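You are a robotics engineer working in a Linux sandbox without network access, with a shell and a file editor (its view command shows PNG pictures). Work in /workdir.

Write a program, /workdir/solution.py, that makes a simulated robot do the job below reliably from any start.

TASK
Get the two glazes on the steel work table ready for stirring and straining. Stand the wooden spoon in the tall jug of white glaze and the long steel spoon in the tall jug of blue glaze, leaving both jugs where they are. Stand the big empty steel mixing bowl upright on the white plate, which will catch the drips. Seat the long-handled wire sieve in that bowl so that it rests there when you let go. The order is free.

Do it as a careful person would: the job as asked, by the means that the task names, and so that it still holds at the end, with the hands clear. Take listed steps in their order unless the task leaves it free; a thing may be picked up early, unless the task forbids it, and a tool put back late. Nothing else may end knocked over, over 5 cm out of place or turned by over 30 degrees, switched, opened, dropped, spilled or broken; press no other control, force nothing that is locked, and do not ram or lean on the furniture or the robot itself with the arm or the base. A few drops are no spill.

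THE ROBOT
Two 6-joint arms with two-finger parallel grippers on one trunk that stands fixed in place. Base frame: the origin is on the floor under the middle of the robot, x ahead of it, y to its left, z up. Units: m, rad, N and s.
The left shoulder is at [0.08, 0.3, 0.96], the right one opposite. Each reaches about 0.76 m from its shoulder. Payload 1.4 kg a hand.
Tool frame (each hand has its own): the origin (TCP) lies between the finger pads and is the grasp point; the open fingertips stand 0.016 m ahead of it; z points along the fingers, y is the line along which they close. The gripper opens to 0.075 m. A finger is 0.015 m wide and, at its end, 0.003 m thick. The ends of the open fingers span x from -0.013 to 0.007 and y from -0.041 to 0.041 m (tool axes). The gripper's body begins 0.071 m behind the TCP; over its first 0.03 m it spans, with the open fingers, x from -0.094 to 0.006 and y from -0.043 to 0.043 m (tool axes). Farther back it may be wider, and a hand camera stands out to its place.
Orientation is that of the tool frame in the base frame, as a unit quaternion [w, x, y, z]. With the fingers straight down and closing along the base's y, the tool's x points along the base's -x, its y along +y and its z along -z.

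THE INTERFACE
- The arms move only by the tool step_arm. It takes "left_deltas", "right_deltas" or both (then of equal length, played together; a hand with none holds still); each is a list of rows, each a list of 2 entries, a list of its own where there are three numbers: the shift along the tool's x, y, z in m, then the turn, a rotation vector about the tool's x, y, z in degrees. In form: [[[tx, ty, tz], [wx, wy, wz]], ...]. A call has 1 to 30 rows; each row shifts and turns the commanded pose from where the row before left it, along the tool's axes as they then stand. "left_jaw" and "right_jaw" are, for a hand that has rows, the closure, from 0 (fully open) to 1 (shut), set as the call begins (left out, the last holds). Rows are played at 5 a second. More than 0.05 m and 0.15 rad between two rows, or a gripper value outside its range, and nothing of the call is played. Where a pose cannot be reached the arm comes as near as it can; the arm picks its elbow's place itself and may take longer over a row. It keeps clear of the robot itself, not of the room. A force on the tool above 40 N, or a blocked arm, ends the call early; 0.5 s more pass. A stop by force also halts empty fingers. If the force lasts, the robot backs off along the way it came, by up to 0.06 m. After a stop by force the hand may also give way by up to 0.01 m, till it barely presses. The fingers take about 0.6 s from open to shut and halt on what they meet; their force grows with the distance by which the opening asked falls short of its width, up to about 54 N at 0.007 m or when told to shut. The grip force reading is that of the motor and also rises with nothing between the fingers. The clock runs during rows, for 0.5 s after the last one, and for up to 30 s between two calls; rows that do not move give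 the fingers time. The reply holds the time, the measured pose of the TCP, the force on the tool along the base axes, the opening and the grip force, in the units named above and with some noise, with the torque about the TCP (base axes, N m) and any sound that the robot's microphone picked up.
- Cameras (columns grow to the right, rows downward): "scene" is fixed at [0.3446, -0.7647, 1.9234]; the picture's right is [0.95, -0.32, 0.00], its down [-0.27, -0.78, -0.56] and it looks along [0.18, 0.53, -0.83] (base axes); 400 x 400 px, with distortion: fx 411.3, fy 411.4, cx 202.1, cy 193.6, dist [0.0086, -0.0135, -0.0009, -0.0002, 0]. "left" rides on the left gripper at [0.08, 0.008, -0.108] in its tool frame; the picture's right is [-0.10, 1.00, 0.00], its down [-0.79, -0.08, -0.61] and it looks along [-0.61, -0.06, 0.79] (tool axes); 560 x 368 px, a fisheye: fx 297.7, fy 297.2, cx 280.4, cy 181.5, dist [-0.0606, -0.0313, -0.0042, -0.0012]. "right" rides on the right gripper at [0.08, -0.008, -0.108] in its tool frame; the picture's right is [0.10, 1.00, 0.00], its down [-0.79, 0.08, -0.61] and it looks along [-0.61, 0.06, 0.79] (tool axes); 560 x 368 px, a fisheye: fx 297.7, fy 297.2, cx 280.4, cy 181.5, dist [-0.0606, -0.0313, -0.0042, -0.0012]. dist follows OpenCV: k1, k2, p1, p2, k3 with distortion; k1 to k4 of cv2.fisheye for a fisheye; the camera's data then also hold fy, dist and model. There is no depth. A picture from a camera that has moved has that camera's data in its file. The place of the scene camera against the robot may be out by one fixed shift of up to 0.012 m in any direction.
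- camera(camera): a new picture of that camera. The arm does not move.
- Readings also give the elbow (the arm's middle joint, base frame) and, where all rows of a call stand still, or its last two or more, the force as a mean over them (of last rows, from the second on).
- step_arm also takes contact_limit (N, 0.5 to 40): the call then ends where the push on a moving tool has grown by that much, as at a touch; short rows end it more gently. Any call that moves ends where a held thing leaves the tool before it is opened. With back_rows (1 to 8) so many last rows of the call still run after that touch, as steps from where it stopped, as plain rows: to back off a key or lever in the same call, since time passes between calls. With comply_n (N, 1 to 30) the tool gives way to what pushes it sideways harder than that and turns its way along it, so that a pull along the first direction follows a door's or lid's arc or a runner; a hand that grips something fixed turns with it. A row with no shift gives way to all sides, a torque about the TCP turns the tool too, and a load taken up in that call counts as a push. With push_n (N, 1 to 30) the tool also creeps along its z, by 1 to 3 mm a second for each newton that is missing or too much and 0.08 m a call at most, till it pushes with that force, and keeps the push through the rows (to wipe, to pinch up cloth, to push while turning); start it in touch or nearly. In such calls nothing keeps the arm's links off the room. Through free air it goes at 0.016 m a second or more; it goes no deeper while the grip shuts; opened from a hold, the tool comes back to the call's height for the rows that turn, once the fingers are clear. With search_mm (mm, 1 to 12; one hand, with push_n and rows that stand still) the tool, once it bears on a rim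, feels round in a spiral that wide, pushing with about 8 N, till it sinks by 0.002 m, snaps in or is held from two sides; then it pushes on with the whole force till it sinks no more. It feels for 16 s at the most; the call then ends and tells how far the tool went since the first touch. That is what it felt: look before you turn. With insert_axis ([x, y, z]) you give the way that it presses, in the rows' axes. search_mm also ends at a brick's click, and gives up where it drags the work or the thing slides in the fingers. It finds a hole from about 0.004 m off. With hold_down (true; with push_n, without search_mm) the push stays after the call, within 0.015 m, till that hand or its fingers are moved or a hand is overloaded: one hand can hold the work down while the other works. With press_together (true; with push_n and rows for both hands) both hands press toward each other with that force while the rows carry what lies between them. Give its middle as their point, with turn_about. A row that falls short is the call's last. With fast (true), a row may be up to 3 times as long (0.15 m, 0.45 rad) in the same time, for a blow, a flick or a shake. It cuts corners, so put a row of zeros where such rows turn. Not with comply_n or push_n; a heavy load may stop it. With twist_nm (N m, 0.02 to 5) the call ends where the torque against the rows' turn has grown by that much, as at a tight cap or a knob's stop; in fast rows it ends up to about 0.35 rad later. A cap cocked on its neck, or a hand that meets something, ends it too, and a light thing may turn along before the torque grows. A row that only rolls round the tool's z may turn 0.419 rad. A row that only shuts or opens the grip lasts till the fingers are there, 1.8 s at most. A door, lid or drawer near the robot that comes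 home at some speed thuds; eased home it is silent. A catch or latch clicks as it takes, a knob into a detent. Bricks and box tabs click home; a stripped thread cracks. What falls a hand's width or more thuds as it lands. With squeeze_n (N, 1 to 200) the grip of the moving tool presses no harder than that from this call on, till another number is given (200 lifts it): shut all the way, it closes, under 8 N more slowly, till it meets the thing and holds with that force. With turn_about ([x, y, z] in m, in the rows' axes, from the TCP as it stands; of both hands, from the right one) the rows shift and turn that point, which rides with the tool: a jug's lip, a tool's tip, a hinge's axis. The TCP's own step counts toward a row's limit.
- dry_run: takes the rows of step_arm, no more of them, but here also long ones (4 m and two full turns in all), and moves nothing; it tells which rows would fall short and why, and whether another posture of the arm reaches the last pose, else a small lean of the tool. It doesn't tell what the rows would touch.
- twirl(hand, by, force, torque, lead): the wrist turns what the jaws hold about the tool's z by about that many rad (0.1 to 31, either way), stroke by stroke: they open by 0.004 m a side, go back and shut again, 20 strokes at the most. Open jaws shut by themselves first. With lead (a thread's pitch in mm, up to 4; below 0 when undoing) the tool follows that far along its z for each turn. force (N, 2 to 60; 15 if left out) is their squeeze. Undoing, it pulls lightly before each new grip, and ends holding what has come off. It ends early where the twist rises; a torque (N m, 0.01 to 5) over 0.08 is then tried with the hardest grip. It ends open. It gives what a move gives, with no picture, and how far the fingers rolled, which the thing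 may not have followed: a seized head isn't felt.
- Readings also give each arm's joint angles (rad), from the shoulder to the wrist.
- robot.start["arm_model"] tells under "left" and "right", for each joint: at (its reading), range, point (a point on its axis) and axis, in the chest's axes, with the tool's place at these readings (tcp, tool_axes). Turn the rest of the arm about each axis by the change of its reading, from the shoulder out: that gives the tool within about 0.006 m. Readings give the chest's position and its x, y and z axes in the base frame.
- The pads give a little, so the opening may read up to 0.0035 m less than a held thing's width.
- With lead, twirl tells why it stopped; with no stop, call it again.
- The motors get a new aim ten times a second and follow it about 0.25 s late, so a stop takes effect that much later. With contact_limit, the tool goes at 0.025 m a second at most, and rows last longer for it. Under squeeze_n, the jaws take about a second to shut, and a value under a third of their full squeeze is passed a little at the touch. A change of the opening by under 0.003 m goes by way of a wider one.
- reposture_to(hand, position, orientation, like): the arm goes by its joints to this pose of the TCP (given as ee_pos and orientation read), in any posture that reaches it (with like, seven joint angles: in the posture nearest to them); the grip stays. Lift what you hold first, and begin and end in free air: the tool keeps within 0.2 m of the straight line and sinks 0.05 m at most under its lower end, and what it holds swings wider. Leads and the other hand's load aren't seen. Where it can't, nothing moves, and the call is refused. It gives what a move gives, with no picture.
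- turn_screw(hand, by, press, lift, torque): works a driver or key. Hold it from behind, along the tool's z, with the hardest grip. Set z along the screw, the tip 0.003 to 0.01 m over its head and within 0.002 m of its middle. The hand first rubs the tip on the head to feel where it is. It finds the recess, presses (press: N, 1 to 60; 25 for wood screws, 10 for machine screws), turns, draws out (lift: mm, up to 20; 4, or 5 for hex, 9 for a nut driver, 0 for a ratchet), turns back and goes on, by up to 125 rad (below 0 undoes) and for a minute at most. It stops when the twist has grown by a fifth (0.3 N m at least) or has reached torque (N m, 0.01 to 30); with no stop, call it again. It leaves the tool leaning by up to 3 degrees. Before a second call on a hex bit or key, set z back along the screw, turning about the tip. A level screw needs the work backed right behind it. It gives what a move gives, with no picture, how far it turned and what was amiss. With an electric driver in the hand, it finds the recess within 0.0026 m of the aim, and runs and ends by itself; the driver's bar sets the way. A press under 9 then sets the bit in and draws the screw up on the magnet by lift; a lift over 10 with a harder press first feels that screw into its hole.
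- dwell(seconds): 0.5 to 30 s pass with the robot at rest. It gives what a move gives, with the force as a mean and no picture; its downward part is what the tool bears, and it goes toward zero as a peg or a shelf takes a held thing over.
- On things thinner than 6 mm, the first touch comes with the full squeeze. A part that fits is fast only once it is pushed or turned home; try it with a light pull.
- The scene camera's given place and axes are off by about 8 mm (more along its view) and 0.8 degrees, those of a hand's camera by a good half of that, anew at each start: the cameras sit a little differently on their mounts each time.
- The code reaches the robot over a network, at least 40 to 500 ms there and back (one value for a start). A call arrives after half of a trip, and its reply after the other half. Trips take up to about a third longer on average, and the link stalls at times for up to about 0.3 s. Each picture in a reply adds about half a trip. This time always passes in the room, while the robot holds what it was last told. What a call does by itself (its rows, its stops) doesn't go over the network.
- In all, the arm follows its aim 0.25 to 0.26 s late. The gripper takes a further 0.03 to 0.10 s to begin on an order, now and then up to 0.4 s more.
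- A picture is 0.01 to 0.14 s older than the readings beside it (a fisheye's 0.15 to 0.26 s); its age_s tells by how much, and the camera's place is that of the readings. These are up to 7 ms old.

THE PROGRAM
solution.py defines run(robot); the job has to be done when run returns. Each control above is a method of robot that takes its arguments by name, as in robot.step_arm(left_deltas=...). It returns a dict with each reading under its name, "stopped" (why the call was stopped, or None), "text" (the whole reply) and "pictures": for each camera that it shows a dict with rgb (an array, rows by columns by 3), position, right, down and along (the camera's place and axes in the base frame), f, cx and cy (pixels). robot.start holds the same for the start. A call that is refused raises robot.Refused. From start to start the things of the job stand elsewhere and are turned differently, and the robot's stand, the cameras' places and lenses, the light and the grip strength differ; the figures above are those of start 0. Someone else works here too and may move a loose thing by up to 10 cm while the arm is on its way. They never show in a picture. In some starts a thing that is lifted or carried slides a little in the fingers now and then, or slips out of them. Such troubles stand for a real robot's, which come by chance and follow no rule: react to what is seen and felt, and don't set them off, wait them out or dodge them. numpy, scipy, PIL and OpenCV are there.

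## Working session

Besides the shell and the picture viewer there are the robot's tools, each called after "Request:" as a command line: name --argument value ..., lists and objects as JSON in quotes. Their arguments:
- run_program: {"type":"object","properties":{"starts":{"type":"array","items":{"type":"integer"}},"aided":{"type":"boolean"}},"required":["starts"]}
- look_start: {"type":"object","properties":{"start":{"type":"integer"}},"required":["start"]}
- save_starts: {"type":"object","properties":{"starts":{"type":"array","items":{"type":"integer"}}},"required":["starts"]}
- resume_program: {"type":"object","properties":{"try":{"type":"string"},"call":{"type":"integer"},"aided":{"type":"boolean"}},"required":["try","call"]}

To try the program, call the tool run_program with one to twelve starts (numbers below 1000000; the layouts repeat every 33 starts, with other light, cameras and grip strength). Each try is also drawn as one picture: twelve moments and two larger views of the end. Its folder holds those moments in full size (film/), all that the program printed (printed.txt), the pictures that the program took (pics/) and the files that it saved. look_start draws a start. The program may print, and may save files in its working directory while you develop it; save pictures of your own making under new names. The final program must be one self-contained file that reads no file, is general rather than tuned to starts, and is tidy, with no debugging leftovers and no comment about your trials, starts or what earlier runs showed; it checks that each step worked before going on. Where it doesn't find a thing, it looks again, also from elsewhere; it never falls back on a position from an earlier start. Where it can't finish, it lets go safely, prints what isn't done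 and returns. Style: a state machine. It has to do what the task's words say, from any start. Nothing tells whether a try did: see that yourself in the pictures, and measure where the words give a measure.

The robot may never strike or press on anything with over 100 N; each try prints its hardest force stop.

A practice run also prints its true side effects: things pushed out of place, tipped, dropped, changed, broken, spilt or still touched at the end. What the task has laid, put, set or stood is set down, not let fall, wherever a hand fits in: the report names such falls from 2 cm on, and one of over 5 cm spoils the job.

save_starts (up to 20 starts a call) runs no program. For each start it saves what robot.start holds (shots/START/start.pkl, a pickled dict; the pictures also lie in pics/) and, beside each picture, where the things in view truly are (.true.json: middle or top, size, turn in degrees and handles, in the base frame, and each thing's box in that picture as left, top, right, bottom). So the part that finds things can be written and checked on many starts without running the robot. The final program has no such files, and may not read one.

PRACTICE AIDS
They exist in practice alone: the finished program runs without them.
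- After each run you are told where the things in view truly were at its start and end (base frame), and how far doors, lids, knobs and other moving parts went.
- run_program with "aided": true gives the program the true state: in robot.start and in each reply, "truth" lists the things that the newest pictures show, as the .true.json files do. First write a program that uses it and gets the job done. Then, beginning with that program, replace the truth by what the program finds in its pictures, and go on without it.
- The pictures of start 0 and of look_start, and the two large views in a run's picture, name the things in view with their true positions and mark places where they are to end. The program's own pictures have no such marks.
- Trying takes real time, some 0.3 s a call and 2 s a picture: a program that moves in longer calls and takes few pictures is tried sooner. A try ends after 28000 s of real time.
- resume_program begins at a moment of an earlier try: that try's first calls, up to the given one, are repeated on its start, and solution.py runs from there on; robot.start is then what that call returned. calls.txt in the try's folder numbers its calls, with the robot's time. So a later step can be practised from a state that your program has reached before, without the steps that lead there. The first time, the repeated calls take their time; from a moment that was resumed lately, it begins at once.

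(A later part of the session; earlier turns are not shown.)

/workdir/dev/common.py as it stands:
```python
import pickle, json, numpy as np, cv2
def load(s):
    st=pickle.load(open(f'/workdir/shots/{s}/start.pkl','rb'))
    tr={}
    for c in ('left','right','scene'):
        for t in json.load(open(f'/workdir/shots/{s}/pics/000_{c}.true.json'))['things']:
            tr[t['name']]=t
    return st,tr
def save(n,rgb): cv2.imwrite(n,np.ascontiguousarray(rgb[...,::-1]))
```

View /workdir/dev/m0.png

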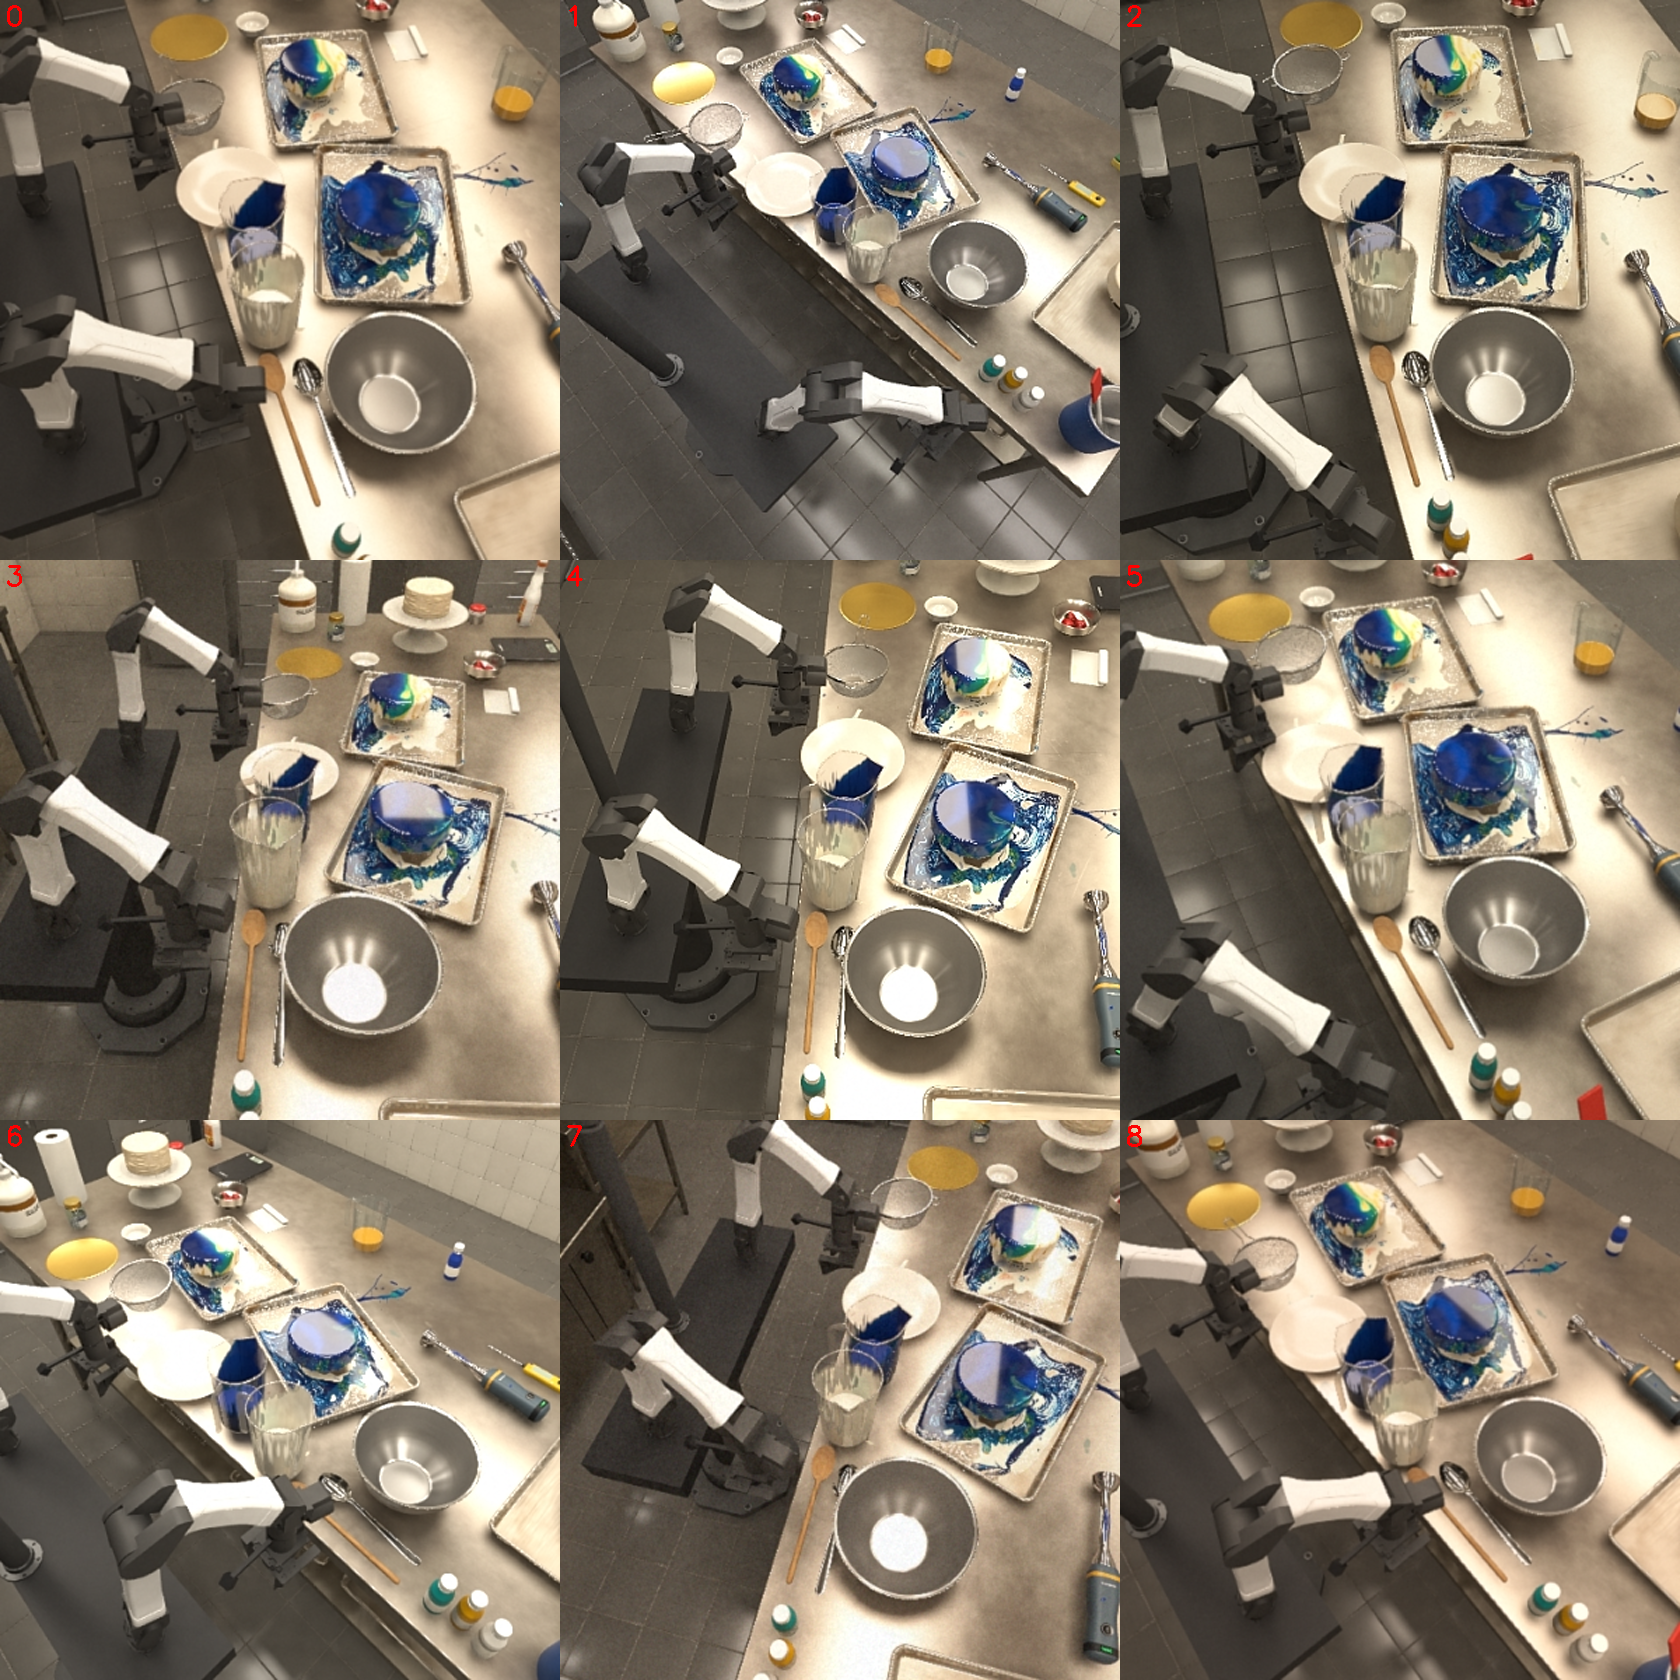

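View /workdir/dev/m3.png

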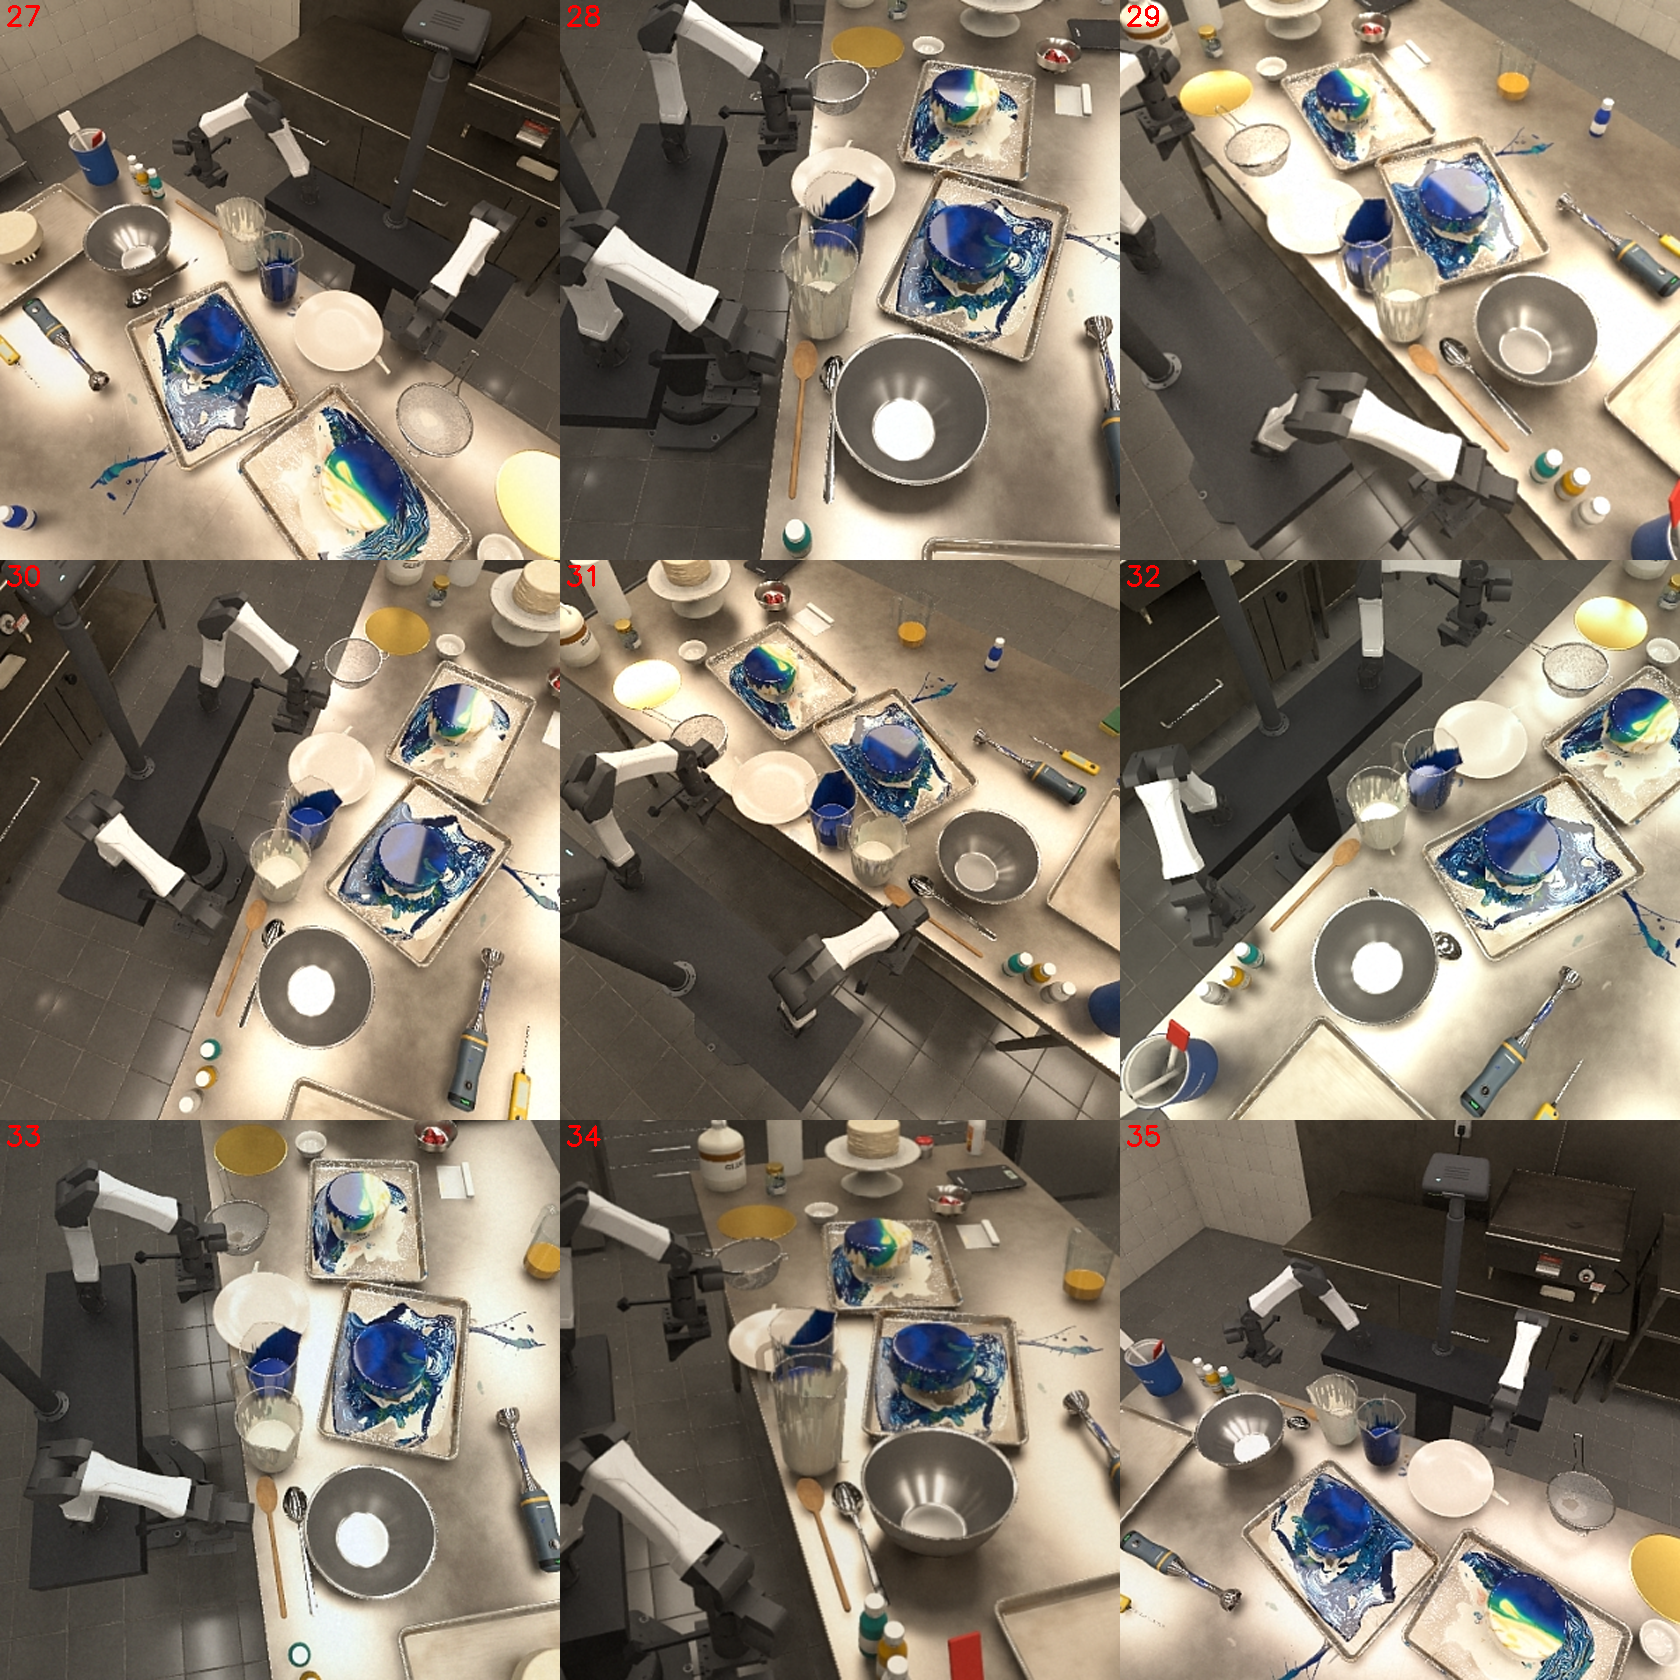

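```bash
cd /workdir/dev; cat > b.py <<'E'
from common import *
np.set_printoptions(precision=3,suppress=True,linewidth=200)
for s in range(40):
    st,tr=load(s)
    p=st['pictures']['scene']; l=st['pictures']['left']
    print(s,st['left_ee_pos'],st['right_ee_pos'],st['right_orientation'],p['position'],p['along'],p['f'],p['rgb'].shape[:2],l['f'],l['rgb'].shape[:2],st['chest position'][2])
st,tr=load(1)
for k,v in tr.items(): print(v)
E
python3 b.py; python3 -c "import torch" ; python3 -c "import matplotlib"; python3 -c "import mujoco"; python3 -c "import numba"; which gcc g++ cc; python3 --version
```

```text
0 [0.308, 0.3029, 0.8844] [0.2936, -0.3758, 0.8843] [0.004, -0.006, 1.0, 0.003] [ 0.345 -0.765  1.923] [ 0.181  0.531 -0.828] 411.3 (400, 400) 297.7 (368, 560) 0.9598
1 [0.3075, 0.2978, 0.8846] [0.2788, -0.5797, 0.8861] [0.001, 0.002, 1.0, -0.007] [ 0.06  -0.562  2.026] [ 0.333  0.346 -0.877] 324.3 (400, 400) 297.7 (368, 560) 0.96
2 [0.3051, 0.3001, 0.8837] [0.2741, -0.5809, 0.8852] [-0.001, 0.002, 1.0, -0.005] [ 0.298 -1.007  2.206] [ 0.16   0.583 -0.797] 550.7 (400, 400) 297.7 (368, 560) 0.9601
3 [0.3062, 0.2979, 0.8849] [0.2933, -0.3782, 0.8843] [0.002, -0.004, 1.0, -0.004] [ 0.549 -0.912  1.752] [-0.03   0.71  -0.704] 370.7 (400, 400) 297.7 (368, 560) 0.9601
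4 [0.3063, 0.3003, 0.8849] [0.2938, -0.3762, 0.8847] [0.004, 0.001, 1.0, 0.0] [ 0.545 -1.011  2.188] [-0.031  0.597 -0.802] 498.5 (400, 400) 297.7 (368, 560) 0.96
5 [0.3987, 0.3009, 0.8856] [0.2571, -0.5921, 0.8863] [-0.001, 0.001, 1.0, -0.006] [ 0.177 -1.045  2.155] [ 0.286  0.578 -0.764] 550.7 (400, 400) 297.7 (368, 560) 0.96
6 [0.3056, 0.3002, 0.8842] [0.2936, -0.3764, 0.8844] [0.003, -0.002, 1.0, 0.0] [ 0.051 -0.665  1.884] [ 0.448  0.454 -0.77 ] 362.0 (400, 400) 297.7 (368, 560) 0.9599
7 [0.3059, 0.3004, 0.8841] [0.2937, -0.376, 0.8845] [0.003, -0.002, 1.0, 0.002] [ 0.611 -0.76   1.935] [-0.129  0.516 -0.847] 369.6 (400, 400) 297.7 (368, 560) 0.9599
8 [0.306, 0.3, 0.8843] [0.294, -0.376, 0.8843] [0.004, 0.002, 1.0, 0.001] [ 0.154 -0.667  1.956] [ 0.343  0.434 -0.833] 378.3 (400, 400) 297.7 (368, 560) 0.96
9 [0.3056, 0.2979, 0.8847] [0.2937, -0.3762, 0.8844] [0.004, 0.002, 1.0, 0.001] [1.199 0.413 1.883] [-0.653 -0.37  -0.661] 300.4 (400, 400) 297.7 (368, 560) 0.9601
10 [0.3067, 0.2983, 0.8842] [0.2907, -0.3774, 0.8838] [-0.003, -0.005, 1.0, -0.002] [-0.118 -0.594  1.802] [ 0.584  0.42  -0.695] 339.3 (400, 400) 297.7 (368, 560) 0.96
11 [0.3063, 0.2998, 0.8841] [0.2929, -0.376, 0.8844] [0.002, -0.004, 1.0, 0.003] [ 0.237 -0.769  1.89 ] [ 0.291  0.531 -0.796] 395.6 (400, 400) 297.7 (368, 560) 0.96
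12 [0.3054, 0.3008, 0.8842] [0.2941, -0.3762, 0.8842] [0.004, -0.005, 1.0, 0.001] [ 0.566 -0.982  2.202] [-0.051  0.558 -0.828] 538.8 (400, 400) 297.7 (368, 560) 0.9599
13 [0.3087, 0.3024, 0.8862] [0.2742, -0.5816, 0.8867] [0.0, 0.002, 1.0, -0.007] [ 0.623 -0.725  2.   ] [-0.18   0.485 -0.856] 374.9 (400, 400) 297.7 (368, 560) 0.96
14 [0.3072, 0.2985, 0.8853] [0.276, -0.5804, 0.8876] [0.002, 0.001, 1.0, -0.007] [-0.067 -0.449  1.978] [ 0.46   0.284 -0.841] 352.2 (400, 400) 297.7 (368, 560) 0.96
15 [0.3045, 0.3027, 0.8844] [0.2922, -0.3783, 0.8842] [0.0, -0.004, 1.0, -0.004] [0.957 0.506 2.003] [-0.406 -0.418 -0.813] 343.2 (400, 400) 297.7 (368, 560) 0.9599
16 [0.3063, 0.2998, 0.884] [0.2936, -0.3764, 0.8846] [0.003, -0.004, 1.0, 0.002] [ 0.068 -1.437  2.224] [ 0.274  0.698 -0.662] 550.7 (400, 400) 297.7 (368, 560) 0.96
17 [0.3059, 0.3002, 0.8852] [0.2928, -0.3759, 0.8844] [0.002, -0.006, 1.0, 0.002] [ 0.667 -0.625  2.031] [-0.181  0.397 -0.9  ] 334.5 (400, 400) 297.7 (368, 560) 0.9601
18 [0.3023, 0.3003, 0.8883] [0.2941, -0.3785, 0.8835] [0.003, -0.005, 1.0, -0.004] [ 0.438 -0.636  2.045] [ 0.072  0.433 -0.898] 388.6 (400, 400) 297.7 (368, 560) 0.9599
19 [0.3068, 0.3002, 0.8846] [0.2926, -0.376, 0.8845] [0.002, -0.003, 1.0, 0.002] [ 0.363 -1.014  2.175] [ 0.123  0.588 -0.799] 523.6 (400, 400) 297.7 (368, 560) 0.9599
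20 [0.3065, 0.2982, 0.8848] [0.293, -0.3761, 0.8842] [0.002, 0.001, 1.0, 0.001] [ 0.261 -0.743  1.923] [ 0.246  0.509 -0.825] 388.6 (400, 400) 297.7 (368, 560) 0.96
21 [0.3029, 0.2977, 0.8862] [0.2922, -0.3781, 0.8843] [0.0, -0.005, 1.0, -0.003] [ 0.537 -0.63   2.055] [-0.06   0.428 -0.902] 352.3 (400, 400) 297.7 (368, 560) 0.9599
22 [0.3065, 0.3002, 0.886] [0.2701, -0.5837, 0.8866] [-0.001, 0.002, 1.0, -0.006] [ 0.472 -0.713  2.045] [ 0.03   0.518 -0.855] 403.4 (400, 400) 297.7 (368, 560) 0.9602
23 [0.3068, 0.2976, 0.8851] [0.2932, -0.3784, 0.8845] [0.002, -0.005, 1.0, -0.004] [ 0.337 -0.784  1.902] [ 0.19   0.549 -0.814] 409.9 (400, 400) 297.7 (368, 560) 0.96
24 [0.3067, 0.3003, 0.8853] [0.2764, -0.582, 0.8867] [0.001, 0.001, 1.0, -0.008] [-0.121 -0.542  1.869] [ 0.548  0.343 -0.763] 379.9 (400, 400) 297.7 (368, 560) 0.96
25 [0.306, 0.3001, 0.8844] [0.2742, -0.5817, 0.8861] [0.0, 0.001, 1.0, -0.007] [ 0.068 -0.706  1.893] [ 0.382  0.459 -0.802] 374.3 (400, 400) 297.7 (368, 560) 0.96
26 [0.3084, 0.298, 0.8843] [0.2913, -0.3778, 0.8838] [-0.002, -0.004, 1.0, -0.002] [ 0.083 -0.685  1.905] [ 0.411  0.462 -0.786] 361.2 (400, 400) 297.7 (368, 560) 0.96
27 [0.3068, 0.2997, 0.8848] [0.2218, -0.616, 0.8861] [-0.003, 0.002, 1.0, -0.007] [1.006 0.367 2.037] [-0.448 -0.368 -0.815] 319.0 (400, 400) 297.7 (368, 560) 0.96
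28 [0.3027, 0.2975, 0.8882] [0.2939, -0.3764, 0.8843] [0.003, 0.001, 1.0, 0.0] [ 0.539 -0.825  1.871] [-0.034  0.601 -0.799] 388.5 (400, 400) 297.7 (368, 560) 0.9601
29 [0.2364, 0.4631, 1.0346] [0.2099, -0.6217, 0.8868] [-0.001, 0.001, 1.0, -0.007] [ 0.071 -0.702  1.961] [ 0.367  0.422 -0.829] 373.3 (400, 400) 297.7 (368, 560) 0.9602
30 [0.3073, 0.3001, 0.8844] [0.2921, -0.3771, 0.8846] [0.0, 0.001, 1.0, -0.004] [ 0.613 -0.601  2.075] [-0.138  0.389 -0.911] 331.4 (400, 400) 297.7 (368, 560) 0.9601
31 [0.3068, 0.302, 0.8844] [0.2914, -0.376, 0.8839] [-0.001, -0.003, 1.0, 0.003] [ 0.053 -0.44   2.069] [ 0.364  0.275 -0.89 ] 326.5 (400, 400) 297.7 (368, 560) 0.96
32 [0.2363, 0.4634, 1.0345] [0.2563, -0.4784, 0.8848] [0.0, 0.001, 1.0, -0.007] [ 0.815 -0.449  2.06 ] [-0.271  0.32  -0.908] 354.2 (400, 400) 297.7 (368, 560) 0.96
33 [0.308, 0.2984, 0.8849] [0.2936, -0.3762, 0.8844] [0.003, -0.005, 1.0, 0.002] [ 0.447 -0.631  2.054] [ 0.065  0.442 -0.895] 372.6 (400, 400) 297.7 (368, 560) 0.96
34 [0.3076, 0.298, 0.8848] [0.2787, -0.5798, 0.8861] [0.001, 0.002, 1.0, -0.007] [ 0.316 -1.226  1.935] [ 0.203  0.758 -0.62 ] 550.7 (400, 400) 297.7 (368, 560) 0.96
35 [0.3052, 0.2992, 0.8841] [0.2742, -0.581, 0.8861] [0.0, 0.002, 1.0, -0.006] [1.151 0.306 2.059] [-0.592 -0.236 -0.77 ] 310.8 (400, 400) 297.7 (368, 560) 0.96
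36 [0.3103, 0.2993, 0.8856] [0.2935, -0.3777, 0.8844] [0.002, -0.004, 1.0, -0.003] [1.274 0.914 2.011] [-0.564 -0.574 -0.593] 403.7 (400, 400) 297.7 (368, 560) 0.96
37 [0.306, 0.3001, 0.8849] [0.2937, -0.3762, 0.8844] [0.003, 0.001, 1.0, 0.0] [1.159 0.749 1.737] [-0.607 -0.577 -0.547] 322.4 (400, 400) 297.7 (368, 560) 0.9599
38 [0.3985, 0.301, 0.8858] [0.2571, -0.5921, 0.8863] [-0.001, 0.001, 1.0, -0.006] [ 0.47  -0.686  2.066] [ 0.09   0.454 -0.887] 409.9 (400, 400) 297.7 (368, 560) 0.9599
39 [0.3061, 0.3021, 0.8846] [0.2935, -0.376, 0.8844] [0.003, -0.005, 1.0, 0.002] [ 0.082 -0.956  2.14 ] [ 0.323  0.537 -0.779] 523.4 (400, 400) 297.7 (368, 560) 0.9601
{'name': 'wooden spoon', 'centre': [0.51, -0.38, 0.908], 'size': [0.299, 0.048, 0.016], 'yaw': 90.0, 'tilt': 0, 'foot_top_z': [0.9, 0.916], 'handles': [[0.51, -0.439, 0.906]], 'box': [225, 203, 287, 257]}
{'name': 'white glaze jug', 'centre': [0.532, -0.151, 1.002], 'size': [0.172, 0.135, 0.203], 'yaw': -75.0, 'tilt': 0, 'foot_top_z': [0.9, 1.103], 'box': [195, 146, 243, 203]}
{'name': 'serving spoon', 'centre': [0.57, -0.4, 0.911], 'size': [0.268, 0.057, 0.021], 'yaw': 90.0, 'tilt': 0, 'foot_top_z': [0.9, 0.922], 'handles': [[0.57, -0.437, 0.91]], 'box': [242, 197, 298, 248]}
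{'name': 'blue glaze jug', 'centre': [0.542, -0.018, 1.0], 'size': [0.164, 0.127, 0.2], 'yaw': 16.0, 'tilt': 0, 'foot_top_z': [0.9, 1.1], 'box': [178, 118, 213, 175]}
{'name': 'steel mixing bowl', 'centre': [0.7, -0.4, 0.962], 'size': [0.26, 0.256, 0.125], 'yaw': 90.0, 'tilt': 0, 'foot_top_z': [0.9, 1.025], 'box': [263, 157, 335, 221]}
{'name': 'plate', 'top': [0.565, 0.21, 0.905], 'size': [0.129, 0.129], 'yaw': 90.0}
{'name': 'sieve', 'centre': [0.484, 0.547, 0.946], 'size': [0.347, 0.17, 0.093], 'yaw': 147.0, 'tilt': 0, 'foot_top_z': [0.9, 0.993], 'handles': [[0.393, 0.606, 0.961]], 'box': [60, 73, 136, 108]}
{'name': 'teal gel colour', 'centre': [0.528, -0.597, 0.956], 'size': [0.042, 0.042, 0.113], 'yaw': 85.0, 'tilt': 0, 'foot_top_z': [0.9, 1.013], 'box': [299, 256, 316, 273]}
{'name': 'white plate', 'centre': [0.565, 0.21, 0.913], 'size': [0.256, 0.256, 0.026], 'yaw': 90.0, 'tilt': 0, 'foot_top_z': [0.9, 0.926], 'box': [132, 109, 190, 155]}
{'name': 'egg yellow gel colour', 'centre': [0.54, -0.649, 0.956], 'size': [0.042, 0.042, 0.113], 'yaw': 100.0, 'tilt': 0, 'foot_top_z': [0.9, 1.013], 'box': [312, 263, 332, 281]}
{'name': 'lid', 'centre': [0.528, -0.701, 1.008], 'size': [0.028, 0.028, 0.016], 'yaw': 115.0, 'tilt': 0, 'foot_top_z': [1.0, 1.016], 'box': [335, 276, 346, 286]}
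{'name': 'white gel colour', 'centre': [0.528, -0.701, 0.956], 'size': [0.042, 0.042, 0.113], 'yaw': 115.0, 'tilt': 0, 'foot_top_z': [0.9, 1.013], 'box': [322, 278, 343, 294]}
{'name': 'large sponge crumb', 'centre': [0.542, 0.062, 0.904], 'size': [0.011, 0.01, 0.007], 'yaw': 110.0, 'tilt': 0, 'foot_top_z': [0.9, 0.907]}
{'name': 'red rubber spatula', 'centre': [0.584, -0.817, 1.02], 'size': [0.012, 0.044, 0.254], 'yaw': 101.0, 'tilt': 33, 'foot_top_z': [0.907, 1.133], 'box': [379, 262, 388, 309]}
Python 3.13.15Traceback (most recent call last):
  File "<string>", line 1, in <module>
    import torch
ModuleNotFoundError: No module named 'torch'
Traceback (most recent call last):
  File "<string>", line 1, in <module>
    import matplotlib
ModuleNotFoundError: No module named 'matplotlib'
Traceback (most recent call last):
  File "<string>", line 1, in <module>
    import numba
ModuleNotFoundError: No module named 'numba'
which: no gcc in (/usr/local/sbin:/usr/local/bin:/usr/sbin:/usr/bin:/sbin:/bin)
which: no g++ in (/usr/local/sbin:/usr/local/bin:/usr/sbin:/usr/bin:/sbin:/bin)
which: no cc in (/usr/local/sbin:/usr/local/bin:/usr/sbin:/usr/bin:/sbin:/bin)
```

Request:
look_start --start 27

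```text
time_s: 0.0
left_ee_pos: [0.3068, 0.2997, 0.8848]
left_orientation: [0.003, 0.004, 1.0, 0.004]
left_ft_force: [-0.1, -0.2, 0.5]
left_moment: [0.03, 0.02, 0.0]
left_opening: 0.075
left_grasp_force: 0.1
left_joint angles: [0.005, 0.138, 0.0, 2.065, 0.934, 1.578, -0.003]
left_elbow: [0.1158, 0.3, 1.221]
right_ee_pos: [0.2218, -0.616, 0.8861]
right_orientation: [-0.003, 0.002, 1.0, -0.007]
right_ft_force: [-0.3, 0.0, -0.3]
right_moment: [-0.02, -0.01, 0.01]
right_opening: 0.075
right_grasp_force: 0.1
right_joint angles: [-0.988, 0.445, 0.0, 1.658, 1.031, 1.583, -0.986]
right_elbow: [0.133, -0.411, 1.198]
chest position: [0.0001, -0.0001, 0.96]
chest axes: [[1.0, 0.0, 0.0], [0.0, 1.0, 0.0], [0.0, 0.0, 1.0]]
pictures: runs/003_start27/pics/000_scene.png, runs/003_start27/pics/000_right.png, runs/003_start27/pics/000_left.png
```

```bash
cd /workdir; cat > solution.py <<'E'
import numpy as np, pickle
from scipy.spatial.transform import Rotation as Rot
LOG=[]
def pose(r,h):
    w,x,y,z=r[h+'_orientation']
    return np.array(r[h+'_ee_pos']),Rot.from_quat([x,y,z,w]).as_matrix()
DOWN=np.diag([-1.,1,-1])
def ori(yaw,pitch=0):
    return Rot.from_euler('z',yaw,degrees=True).as_matrix()@Rot.from_euler('y',-pitch,degrees=True).as_matrix()@DOWN
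def run(robot):
    cmd={h:pose(robot.start,h) for h in ('left','right')}
    def go(h,p,R,jaw=None):
        p0,R0=cmd[h]; p=np.array(p,float)
        w=Rot.from_matrix(R0.T@R).as_rotvec()
        n=int(max(np.linalg.norm(p-p0)/0.04,np.linalg.norm(w)/0.13))+1
        rows=[];Rc=R0
        for i in range(n):
            rows.append([(Rc.T@(p-p0)/n).tolist(),np.degrees(w/n).tolist()])
            Rc=Rc@Rot.from_rotvec(w/n).as_matrix()
        kw={h+'_deltas':rows}
        if jaw is not None: kw[h+'_jaw']=jaw
        r=robot.step_arm(**kw)
        cmd[h]=(p,R)
        pm,Rm=pose(r,h)
        print(h,p,'err',np.round(pm-p,4),np.round(np.degrees(Rot.from_matrix(Rm@R.T).as_rotvec()),2),r['stopped'],list(r['pictures']),r['time_s'],r[h+'_ft_force'])
        LOG.append(r)
        return r
    def shot(c):
        r=robot.camera(camera=c); LOG.append(r); return r
    r=go('left',cmd['left'][0]+[0,0,0.3],DOWN)
    print(r['text']); print(r.keys())
    r=go('right',cmd['right'][0]+[0,0,0.3],DOWN)
    r=shot('scene'); print(r['text']); print(r.keys())
    go('left',[0.36,0.45,1.18],ori(0,-15)); shot('left')
    go('left',[0.40,0.2,1.18],ori(0,-15)); shot('left')
    go('left',[0.3,0.4,1.18],ori(0,0))
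    go('right',[0.38,-0.45,1.18],ori(0,-15)); shot('right')
    go('right',[0.45,-0.45,1.18],ori(0,0)); shot('right')
    go('right',[0.42,-0.15,1.25],ori(0,-15)); shot('right'); shot('scene')
    go('right',[0.46,-0.46,1.18],ori(-90,0)); shot('right'); shot('scene')
    go('right',[0.45,-0.46,1.04],ori(-90,0)); shot('right'); shot('scene')
    go('right',[0.45,-0.46,1.2],ori(-90,0))
    go('right',[0.45,-0.3,1.3],ori(0,0),1.0); shot('right')
    go('right',[0.45,-0.3,1.35],ori(0,90),0.0); shot('right'); shot('scene')
    r=robot.dry_run(right_deltas=[[[0,0,0.5],[0,0,0]]]); print(r['text'])
    pickle.dump(LOG,open('log.pkl','wb'))
E
```

```text
(no output)
```

Request:
run_program --starts '[0]' --aided true

```text
start 0: the program ran to its end; ended at 24 s after 28 calls; force stops 1, the hardest at 40 N; side effects: colour teal tipped; colour teal was pushed out of place; picture: runs/004_start0/film.png
truly, at the start (base frame, m): wooden spoon middle [0.46, -0.43, 0.908], turned 90.0 degrees; white glaze jug middle [0.482, -0.201, 1.002], turned -75.0 degrees; serving spoon middle [0.52, -0.45, 0.911], turned 90.0 degrees; blue glaze jug middle [0.492, -0.068, 1.0], turned 16.0 degrees; steel mixing bowl middle [0.65, -0.45, 0.962], turned 90.0 degrees; plate top [0.515, 0.16, 0.905], turned 90.0 degrees; sieve middle [0.479, 0.481, 0.946], turned 95.0 degrees; white plate middle [0.515, 0.16, 0.913], turned 90.0 degrees; teal gel colour middle [0.478, -0.647, 0.956], turned 85.0 degrees; large sponge crumb middle [0.492, 0.012, 0.904], turned 110.0 degrees; lid middle [0.478, -0.647, 1.008], turned 85.0 degrees; egg yellow gel colour middle [0.49, -0.699, 0.956], turned 100.0 degrees; lid middle [0.49, -0.699, 1.008], turned 100.0 degrees;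 white gel colour middle [0.478, -0.751, 0.956], turned 115.0 degrees
truly, at the end (base frame, m): wooden spoon middle [0.453, -0.46, 0.908], turned 90.0 degrees; white glaze jug middle [0.482, -0.201, 1.002], turned -75.0 degrees; serving spoon middle [0.52, -0.45, 0.911], turned 90.0 degrees; blue glaze jug middle [0.492, -0.068, 1.0], turned 16.0 degrees; steel mixing bowl middle [0.65, -0.45, 0.962], turned 90.0 degrees; plate top [0.515, 0.16, 0.905], turned 90.0 degrees; sieve middle [0.479, 0.481, 0.946], turned 95.0 degrees; lid middle [0.49, -0.699, 1.008], turned 100.0 degrees; lid middle [0.478, -0.751, 1.008], turned 115.0 degrees; egg yellow gel colour middle [0.49, -0.699, 0.956], turned 100.0 degrees; teal gel colour middle [0.54, -0.676, 0.921], turned 65.0 degrees; lid middle [0.588, -0.698, 0.921], turned 65.0 degrees; white plate middle [0.515, 0.16, 0.913], turned 90.0 degrees; red rubber spatula middle [0.534, -0.867, 1.02], turned 101.0 degrees
ent: [0.0, 0.0, -0.01]
right_opening: 0.075
right_grasp_force: 0.1
right_joint angles: [-0.269, 0.127, 0.0, 2.079, 0.932, 1.564, -0.281]
right_elbow: [0.1121, -0.3141, 1.222]
left joints allow a turn about the tool's z of: [2.094, -2.094]
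chest position: [0.0, -0.0001, 0.9598]
chest axes: [[1.0, 0.0, 0.0], [0.0, 1.0, 0.0], [0.0, 0.0, 1.0]]
dict_keys(['stopped', 'text', 'time_s', 'left_ee_pos', 'left_orientation', 'left_ft_force', 'left_moment', 'left_opening', 'left_grasp_force', 'left_joint angles', 'left_elbow', 'left hand out of reach, approached as far as the arm can', 'right_ee_pos', 'right_orientation', 'right_ft_force', 'right_moment', 'right_opening', 'right_grasp_force', 'right_joint angles', 'right_elbow', "left joints allow a turn about the tool's z of", 'chest position', 'chest axes', 'truth', 'pictures'])
right [ 0.2936 -0.3758  1.1843] err [-0.0003  0.0011 -0.1498] [ 0.34 -0.46  0.57] None [] 3.1 [-3.2, 0.6, -1.5]
taken
dict_keys(['stopped', 'text', 'taken', 'truth', 'pictures'])
left [0.36 0.45 1.18] err [-0.0472 -0.139  -0.1488] [  0.47 -15.46   0.05] None [] 4.0 [-0.9, -0.2, -1.6]
left [0.4  0.2  1.18] err [-0.0799  0.0764 -0.1484] [  0.21 -15.92  -0.14] None [] 5.2 [-4.3, 1.8, -2.4]
left [0.3  0.4  1.18] err [-0.0784  0.0767 -0.1719] [  0.46 -14.93   0.11] None [] 7.1 [3.7, 1.1, 3.3]
right [ 0.38 -0.45  1.18] err [-0.0844  0.0738 -0.1477] [  0.29 -15.     0.43] None [] 7.9 [-4.5, 0.9, -2.2]
right [ 0.45 -0.45  1.18] err [-0.0888  0.0713 -0.1287] [ -0.23 -14.36   0.23] None [] 9.2 [-2.2, -0.6, -1.8]
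right [ 0.42 -0.15  1.25] err [-0.072  -0.1224 -0.1801] [  0.53 -25.44   0.51] None [] 10.5 [-2.2, -0.2, -2.7]
right [ 0.46 -0.46  1.18] err [-0.0464 -0.122  -0.1555] [ -0.33 -24.99   0.73] None [] 14.0 [-7.4, 10.0, -6.6]
right [ 0.45 -0.46  1.04] err [ 0.0115 -0.129  -0.1051] [ -1.55 -27.89   1.23] stopped in row 4 (right hand): the force on the tool passed its limit at 40 N (the readings are from after the stop); the commanded pose is now the measured one [] 15.8 [2.7, -3.4, 0.6]
right [ 0.45 -0.46  1.2 ] err [-0.0629 -0.124  -0.1259] [ -1.72 -27.24   0.98] None [] 17.5 [2.9, -3.9, 1.9]
right [ 0.45 -0.3   1.3 ] err [-0.0926 -0.1805 -0.1741] [  6.33 -27.53 -30.35] None [] 19.9 [0.6, -1.7, 0.3]
right [ 0.45 -0.3   1.35] err [-0.1186 -0.1783 -0.175 ] [  5.55 -27.57 -29.72] None [] 23.2 [-0.4, 1.5, 3.5]
right hand would fall short: row 1 (row 1: the arm is stretched; short by 0.12 m and 0.0 rad; no clear posture reaches the last pose from here)
```

```bash
cd /workdir; ls runs/004_start0 runs/004_start0/pics; head -c 2500 runs/004_start0/printed.txt; cat runs/004_start0/calls.txt | cut -c1-200
```

```text
runs/004_start0:
calls.txt
film
film.png
log.pkl
pics
printed.txt
solution.py

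runs/004_start0/pics:
000_left.json
000_left.png
000_right.json
000_right.png
000_scene.json
000_scene.png
003_scene.json
003_scene.png
005_left.json
005_left.png
007_left.json
007_left.png
010_right.json
010_right.png
013_right.json
013_right.png
015_right.json
015_right.png
016_scene.json
016_scene.png
018_right.json
018_right.png
019_scene.json
019_scene.png
021_right.json
021_right.png
022_scene.json
022_scene.png
025_right.json
025_right.png
028_right.json
028_right.png
029_scene.json
029_scene.png
left [0.308  0.3029 1.1844] err [ 8.000e-04  1.000e-04 -1.509e-01] [ 0.46 -0.92  0.  ] None [] 1.6 [-4.9, 1.0, -3.4]
time_s: 1.6
left_ee_pos: [0.3088, 0.303, 1.0335]
left_orientation: [0.008, 0.0, 1.0, 0.004]
left_ft_force: [-4.9, 1.0, -3.4]
left_moment: [0.03, -0.06, 0.0]
left_opening: 0.075
left_grasp_force: 0.0
left_joint angles: [-0.007, 0.084, 0.0, 1.522, 1.52, 1.58, -0.005]
left_elbow: [0.102, 0.3, 1.223]
left hand out of reach, approached as far as the arm can: row 5 (row 5: joint 4 at its end (1 is at the shoulder); short by 0.037 m and 0.0 rad)
right_ee_pos: [0.2936, -0.3756, 0.8844]
right_orientation: [0.003, -0.006, 1.0, 0.004]
right_ft_force: [-0.8, -0.7, -0.2]
right_moment: [0.0, 0.0, -0.01]
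right_opening: 0.075
right_grasp_force: 0.1
right_joint angles: [-0.269, 0.127, 0.0, 2.079, 0.932, 1.564, -0.281]
right_elbow: [0.1121, -0.3141, 1.222]
left joints allow a turn about the tool's z of: [2.094, -2.094]
chest position: [0.0, -0.0001, 0.9598]
chest axes: [[1.0, 0.0, 0.0], [0.0, 1.0, 0.0], [0.0, 0.0, 1.0]]
dict_keys(['stopped', 'text', 'time_s', 'left_ee_pos', 'left_orientation', 'left_ft_force', 'left_moment', 'left_opening', 'left_grasp_force', 'left_joint angles', 'left_elbow', 'left hand out of reach, approached as far as the arm can', 'right_ee_pos', 'right_orientation', 'right_ft_force', 'right_moment', 'right_opening', 'right_grasp_force', 'right_joint angles', 'right_elbow', "left joints allow a turn about the tool's z of", 'chest position', 'chest axes', 'truth', 'pictures'])
right [ 0.2936 -0.3758  1.1843] err [-0.0003  0.0011 -0.1498] [ 0.34 -0.46  0.57] None [] 3.1 [-3.2, 0.6, -1.5]
taken
dict_keys(['stopped', 'text', 'taken', 'truth', 'pictures'])
left [0.36 0.45 1.18] err [-0.0472 -0.139  -0.1488] [  0.47 -15.46   0.05] None [] 4.0 [-0.9, -0.2, -1.6]
left [0.4  0.2  1.18] err [-0.0799  0.0764 -0.1484] [  0.21 -15.92  -0.14] None [] 5.2 [-4.3, 1.8, -2.4]
left [0.3  0.4  1.18] err [-0.0784  0.0767 -0.1719] [  0.46 -14.93   0.11] None [] 7.1 [3.7, 1.1, 3.3]
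right [ 0.38 -0.45  1.18] err [-0.0844  0.0738 -0.1477] [  0.29 -15.     0.43] None [] 7.9 [-4.5, 0.9, -2.2]
right [ 0.45 -0.45  1.18] err [-0.0888  0.0713 -0.1287] [ -0.23 -14.36   0.23] None [] 9.2 [-2.2, -0.6, -1.8]
right [ 0.42 -0.15  1.25] err [-0.072  -0.1224 -0.1801] [  0.53 -25.44   0.51] None [] 10.5 [-2.2, -0.2, -2.7]
right [ 0.46 -0.46  1.18] err [-0.0464 -0.122  -0.1555] [ -0.33 -24.99   0.73] None [] 14.0 [-7.4, 10.0, -6.6]
right [ 0.45 -0.46  1.04] err [ 0.0115 -0.1291 1.6 s step_arm
2 3.1 s step_arm
3 3.2 s camera
4 4.0 s step_arm
5 4.1 s camera
6 5.2 s step_arm
7 5.3 s camera
8 7.1 s step_arm
9 7.9 s step_arm
10 8.0 s camera
11 9.2 s step_arm
12 9.3 s camera
13 10.5 s step_arm
14 10.6 s camera
15 10.7 s camera
16 14.0 s step_arm
17 14.1 s camera
18 14.2 s camera
19 15.8 s step_arm
20 15.9 s camera
21 16.1 s camera
22 17.5 s step_arm
23 19.9 s step_arm
24 20.0 s camera
25 23.2 s step_arm
26 23.3 s camera
27 23.4 s camera
28 23.6 s dry_run
```

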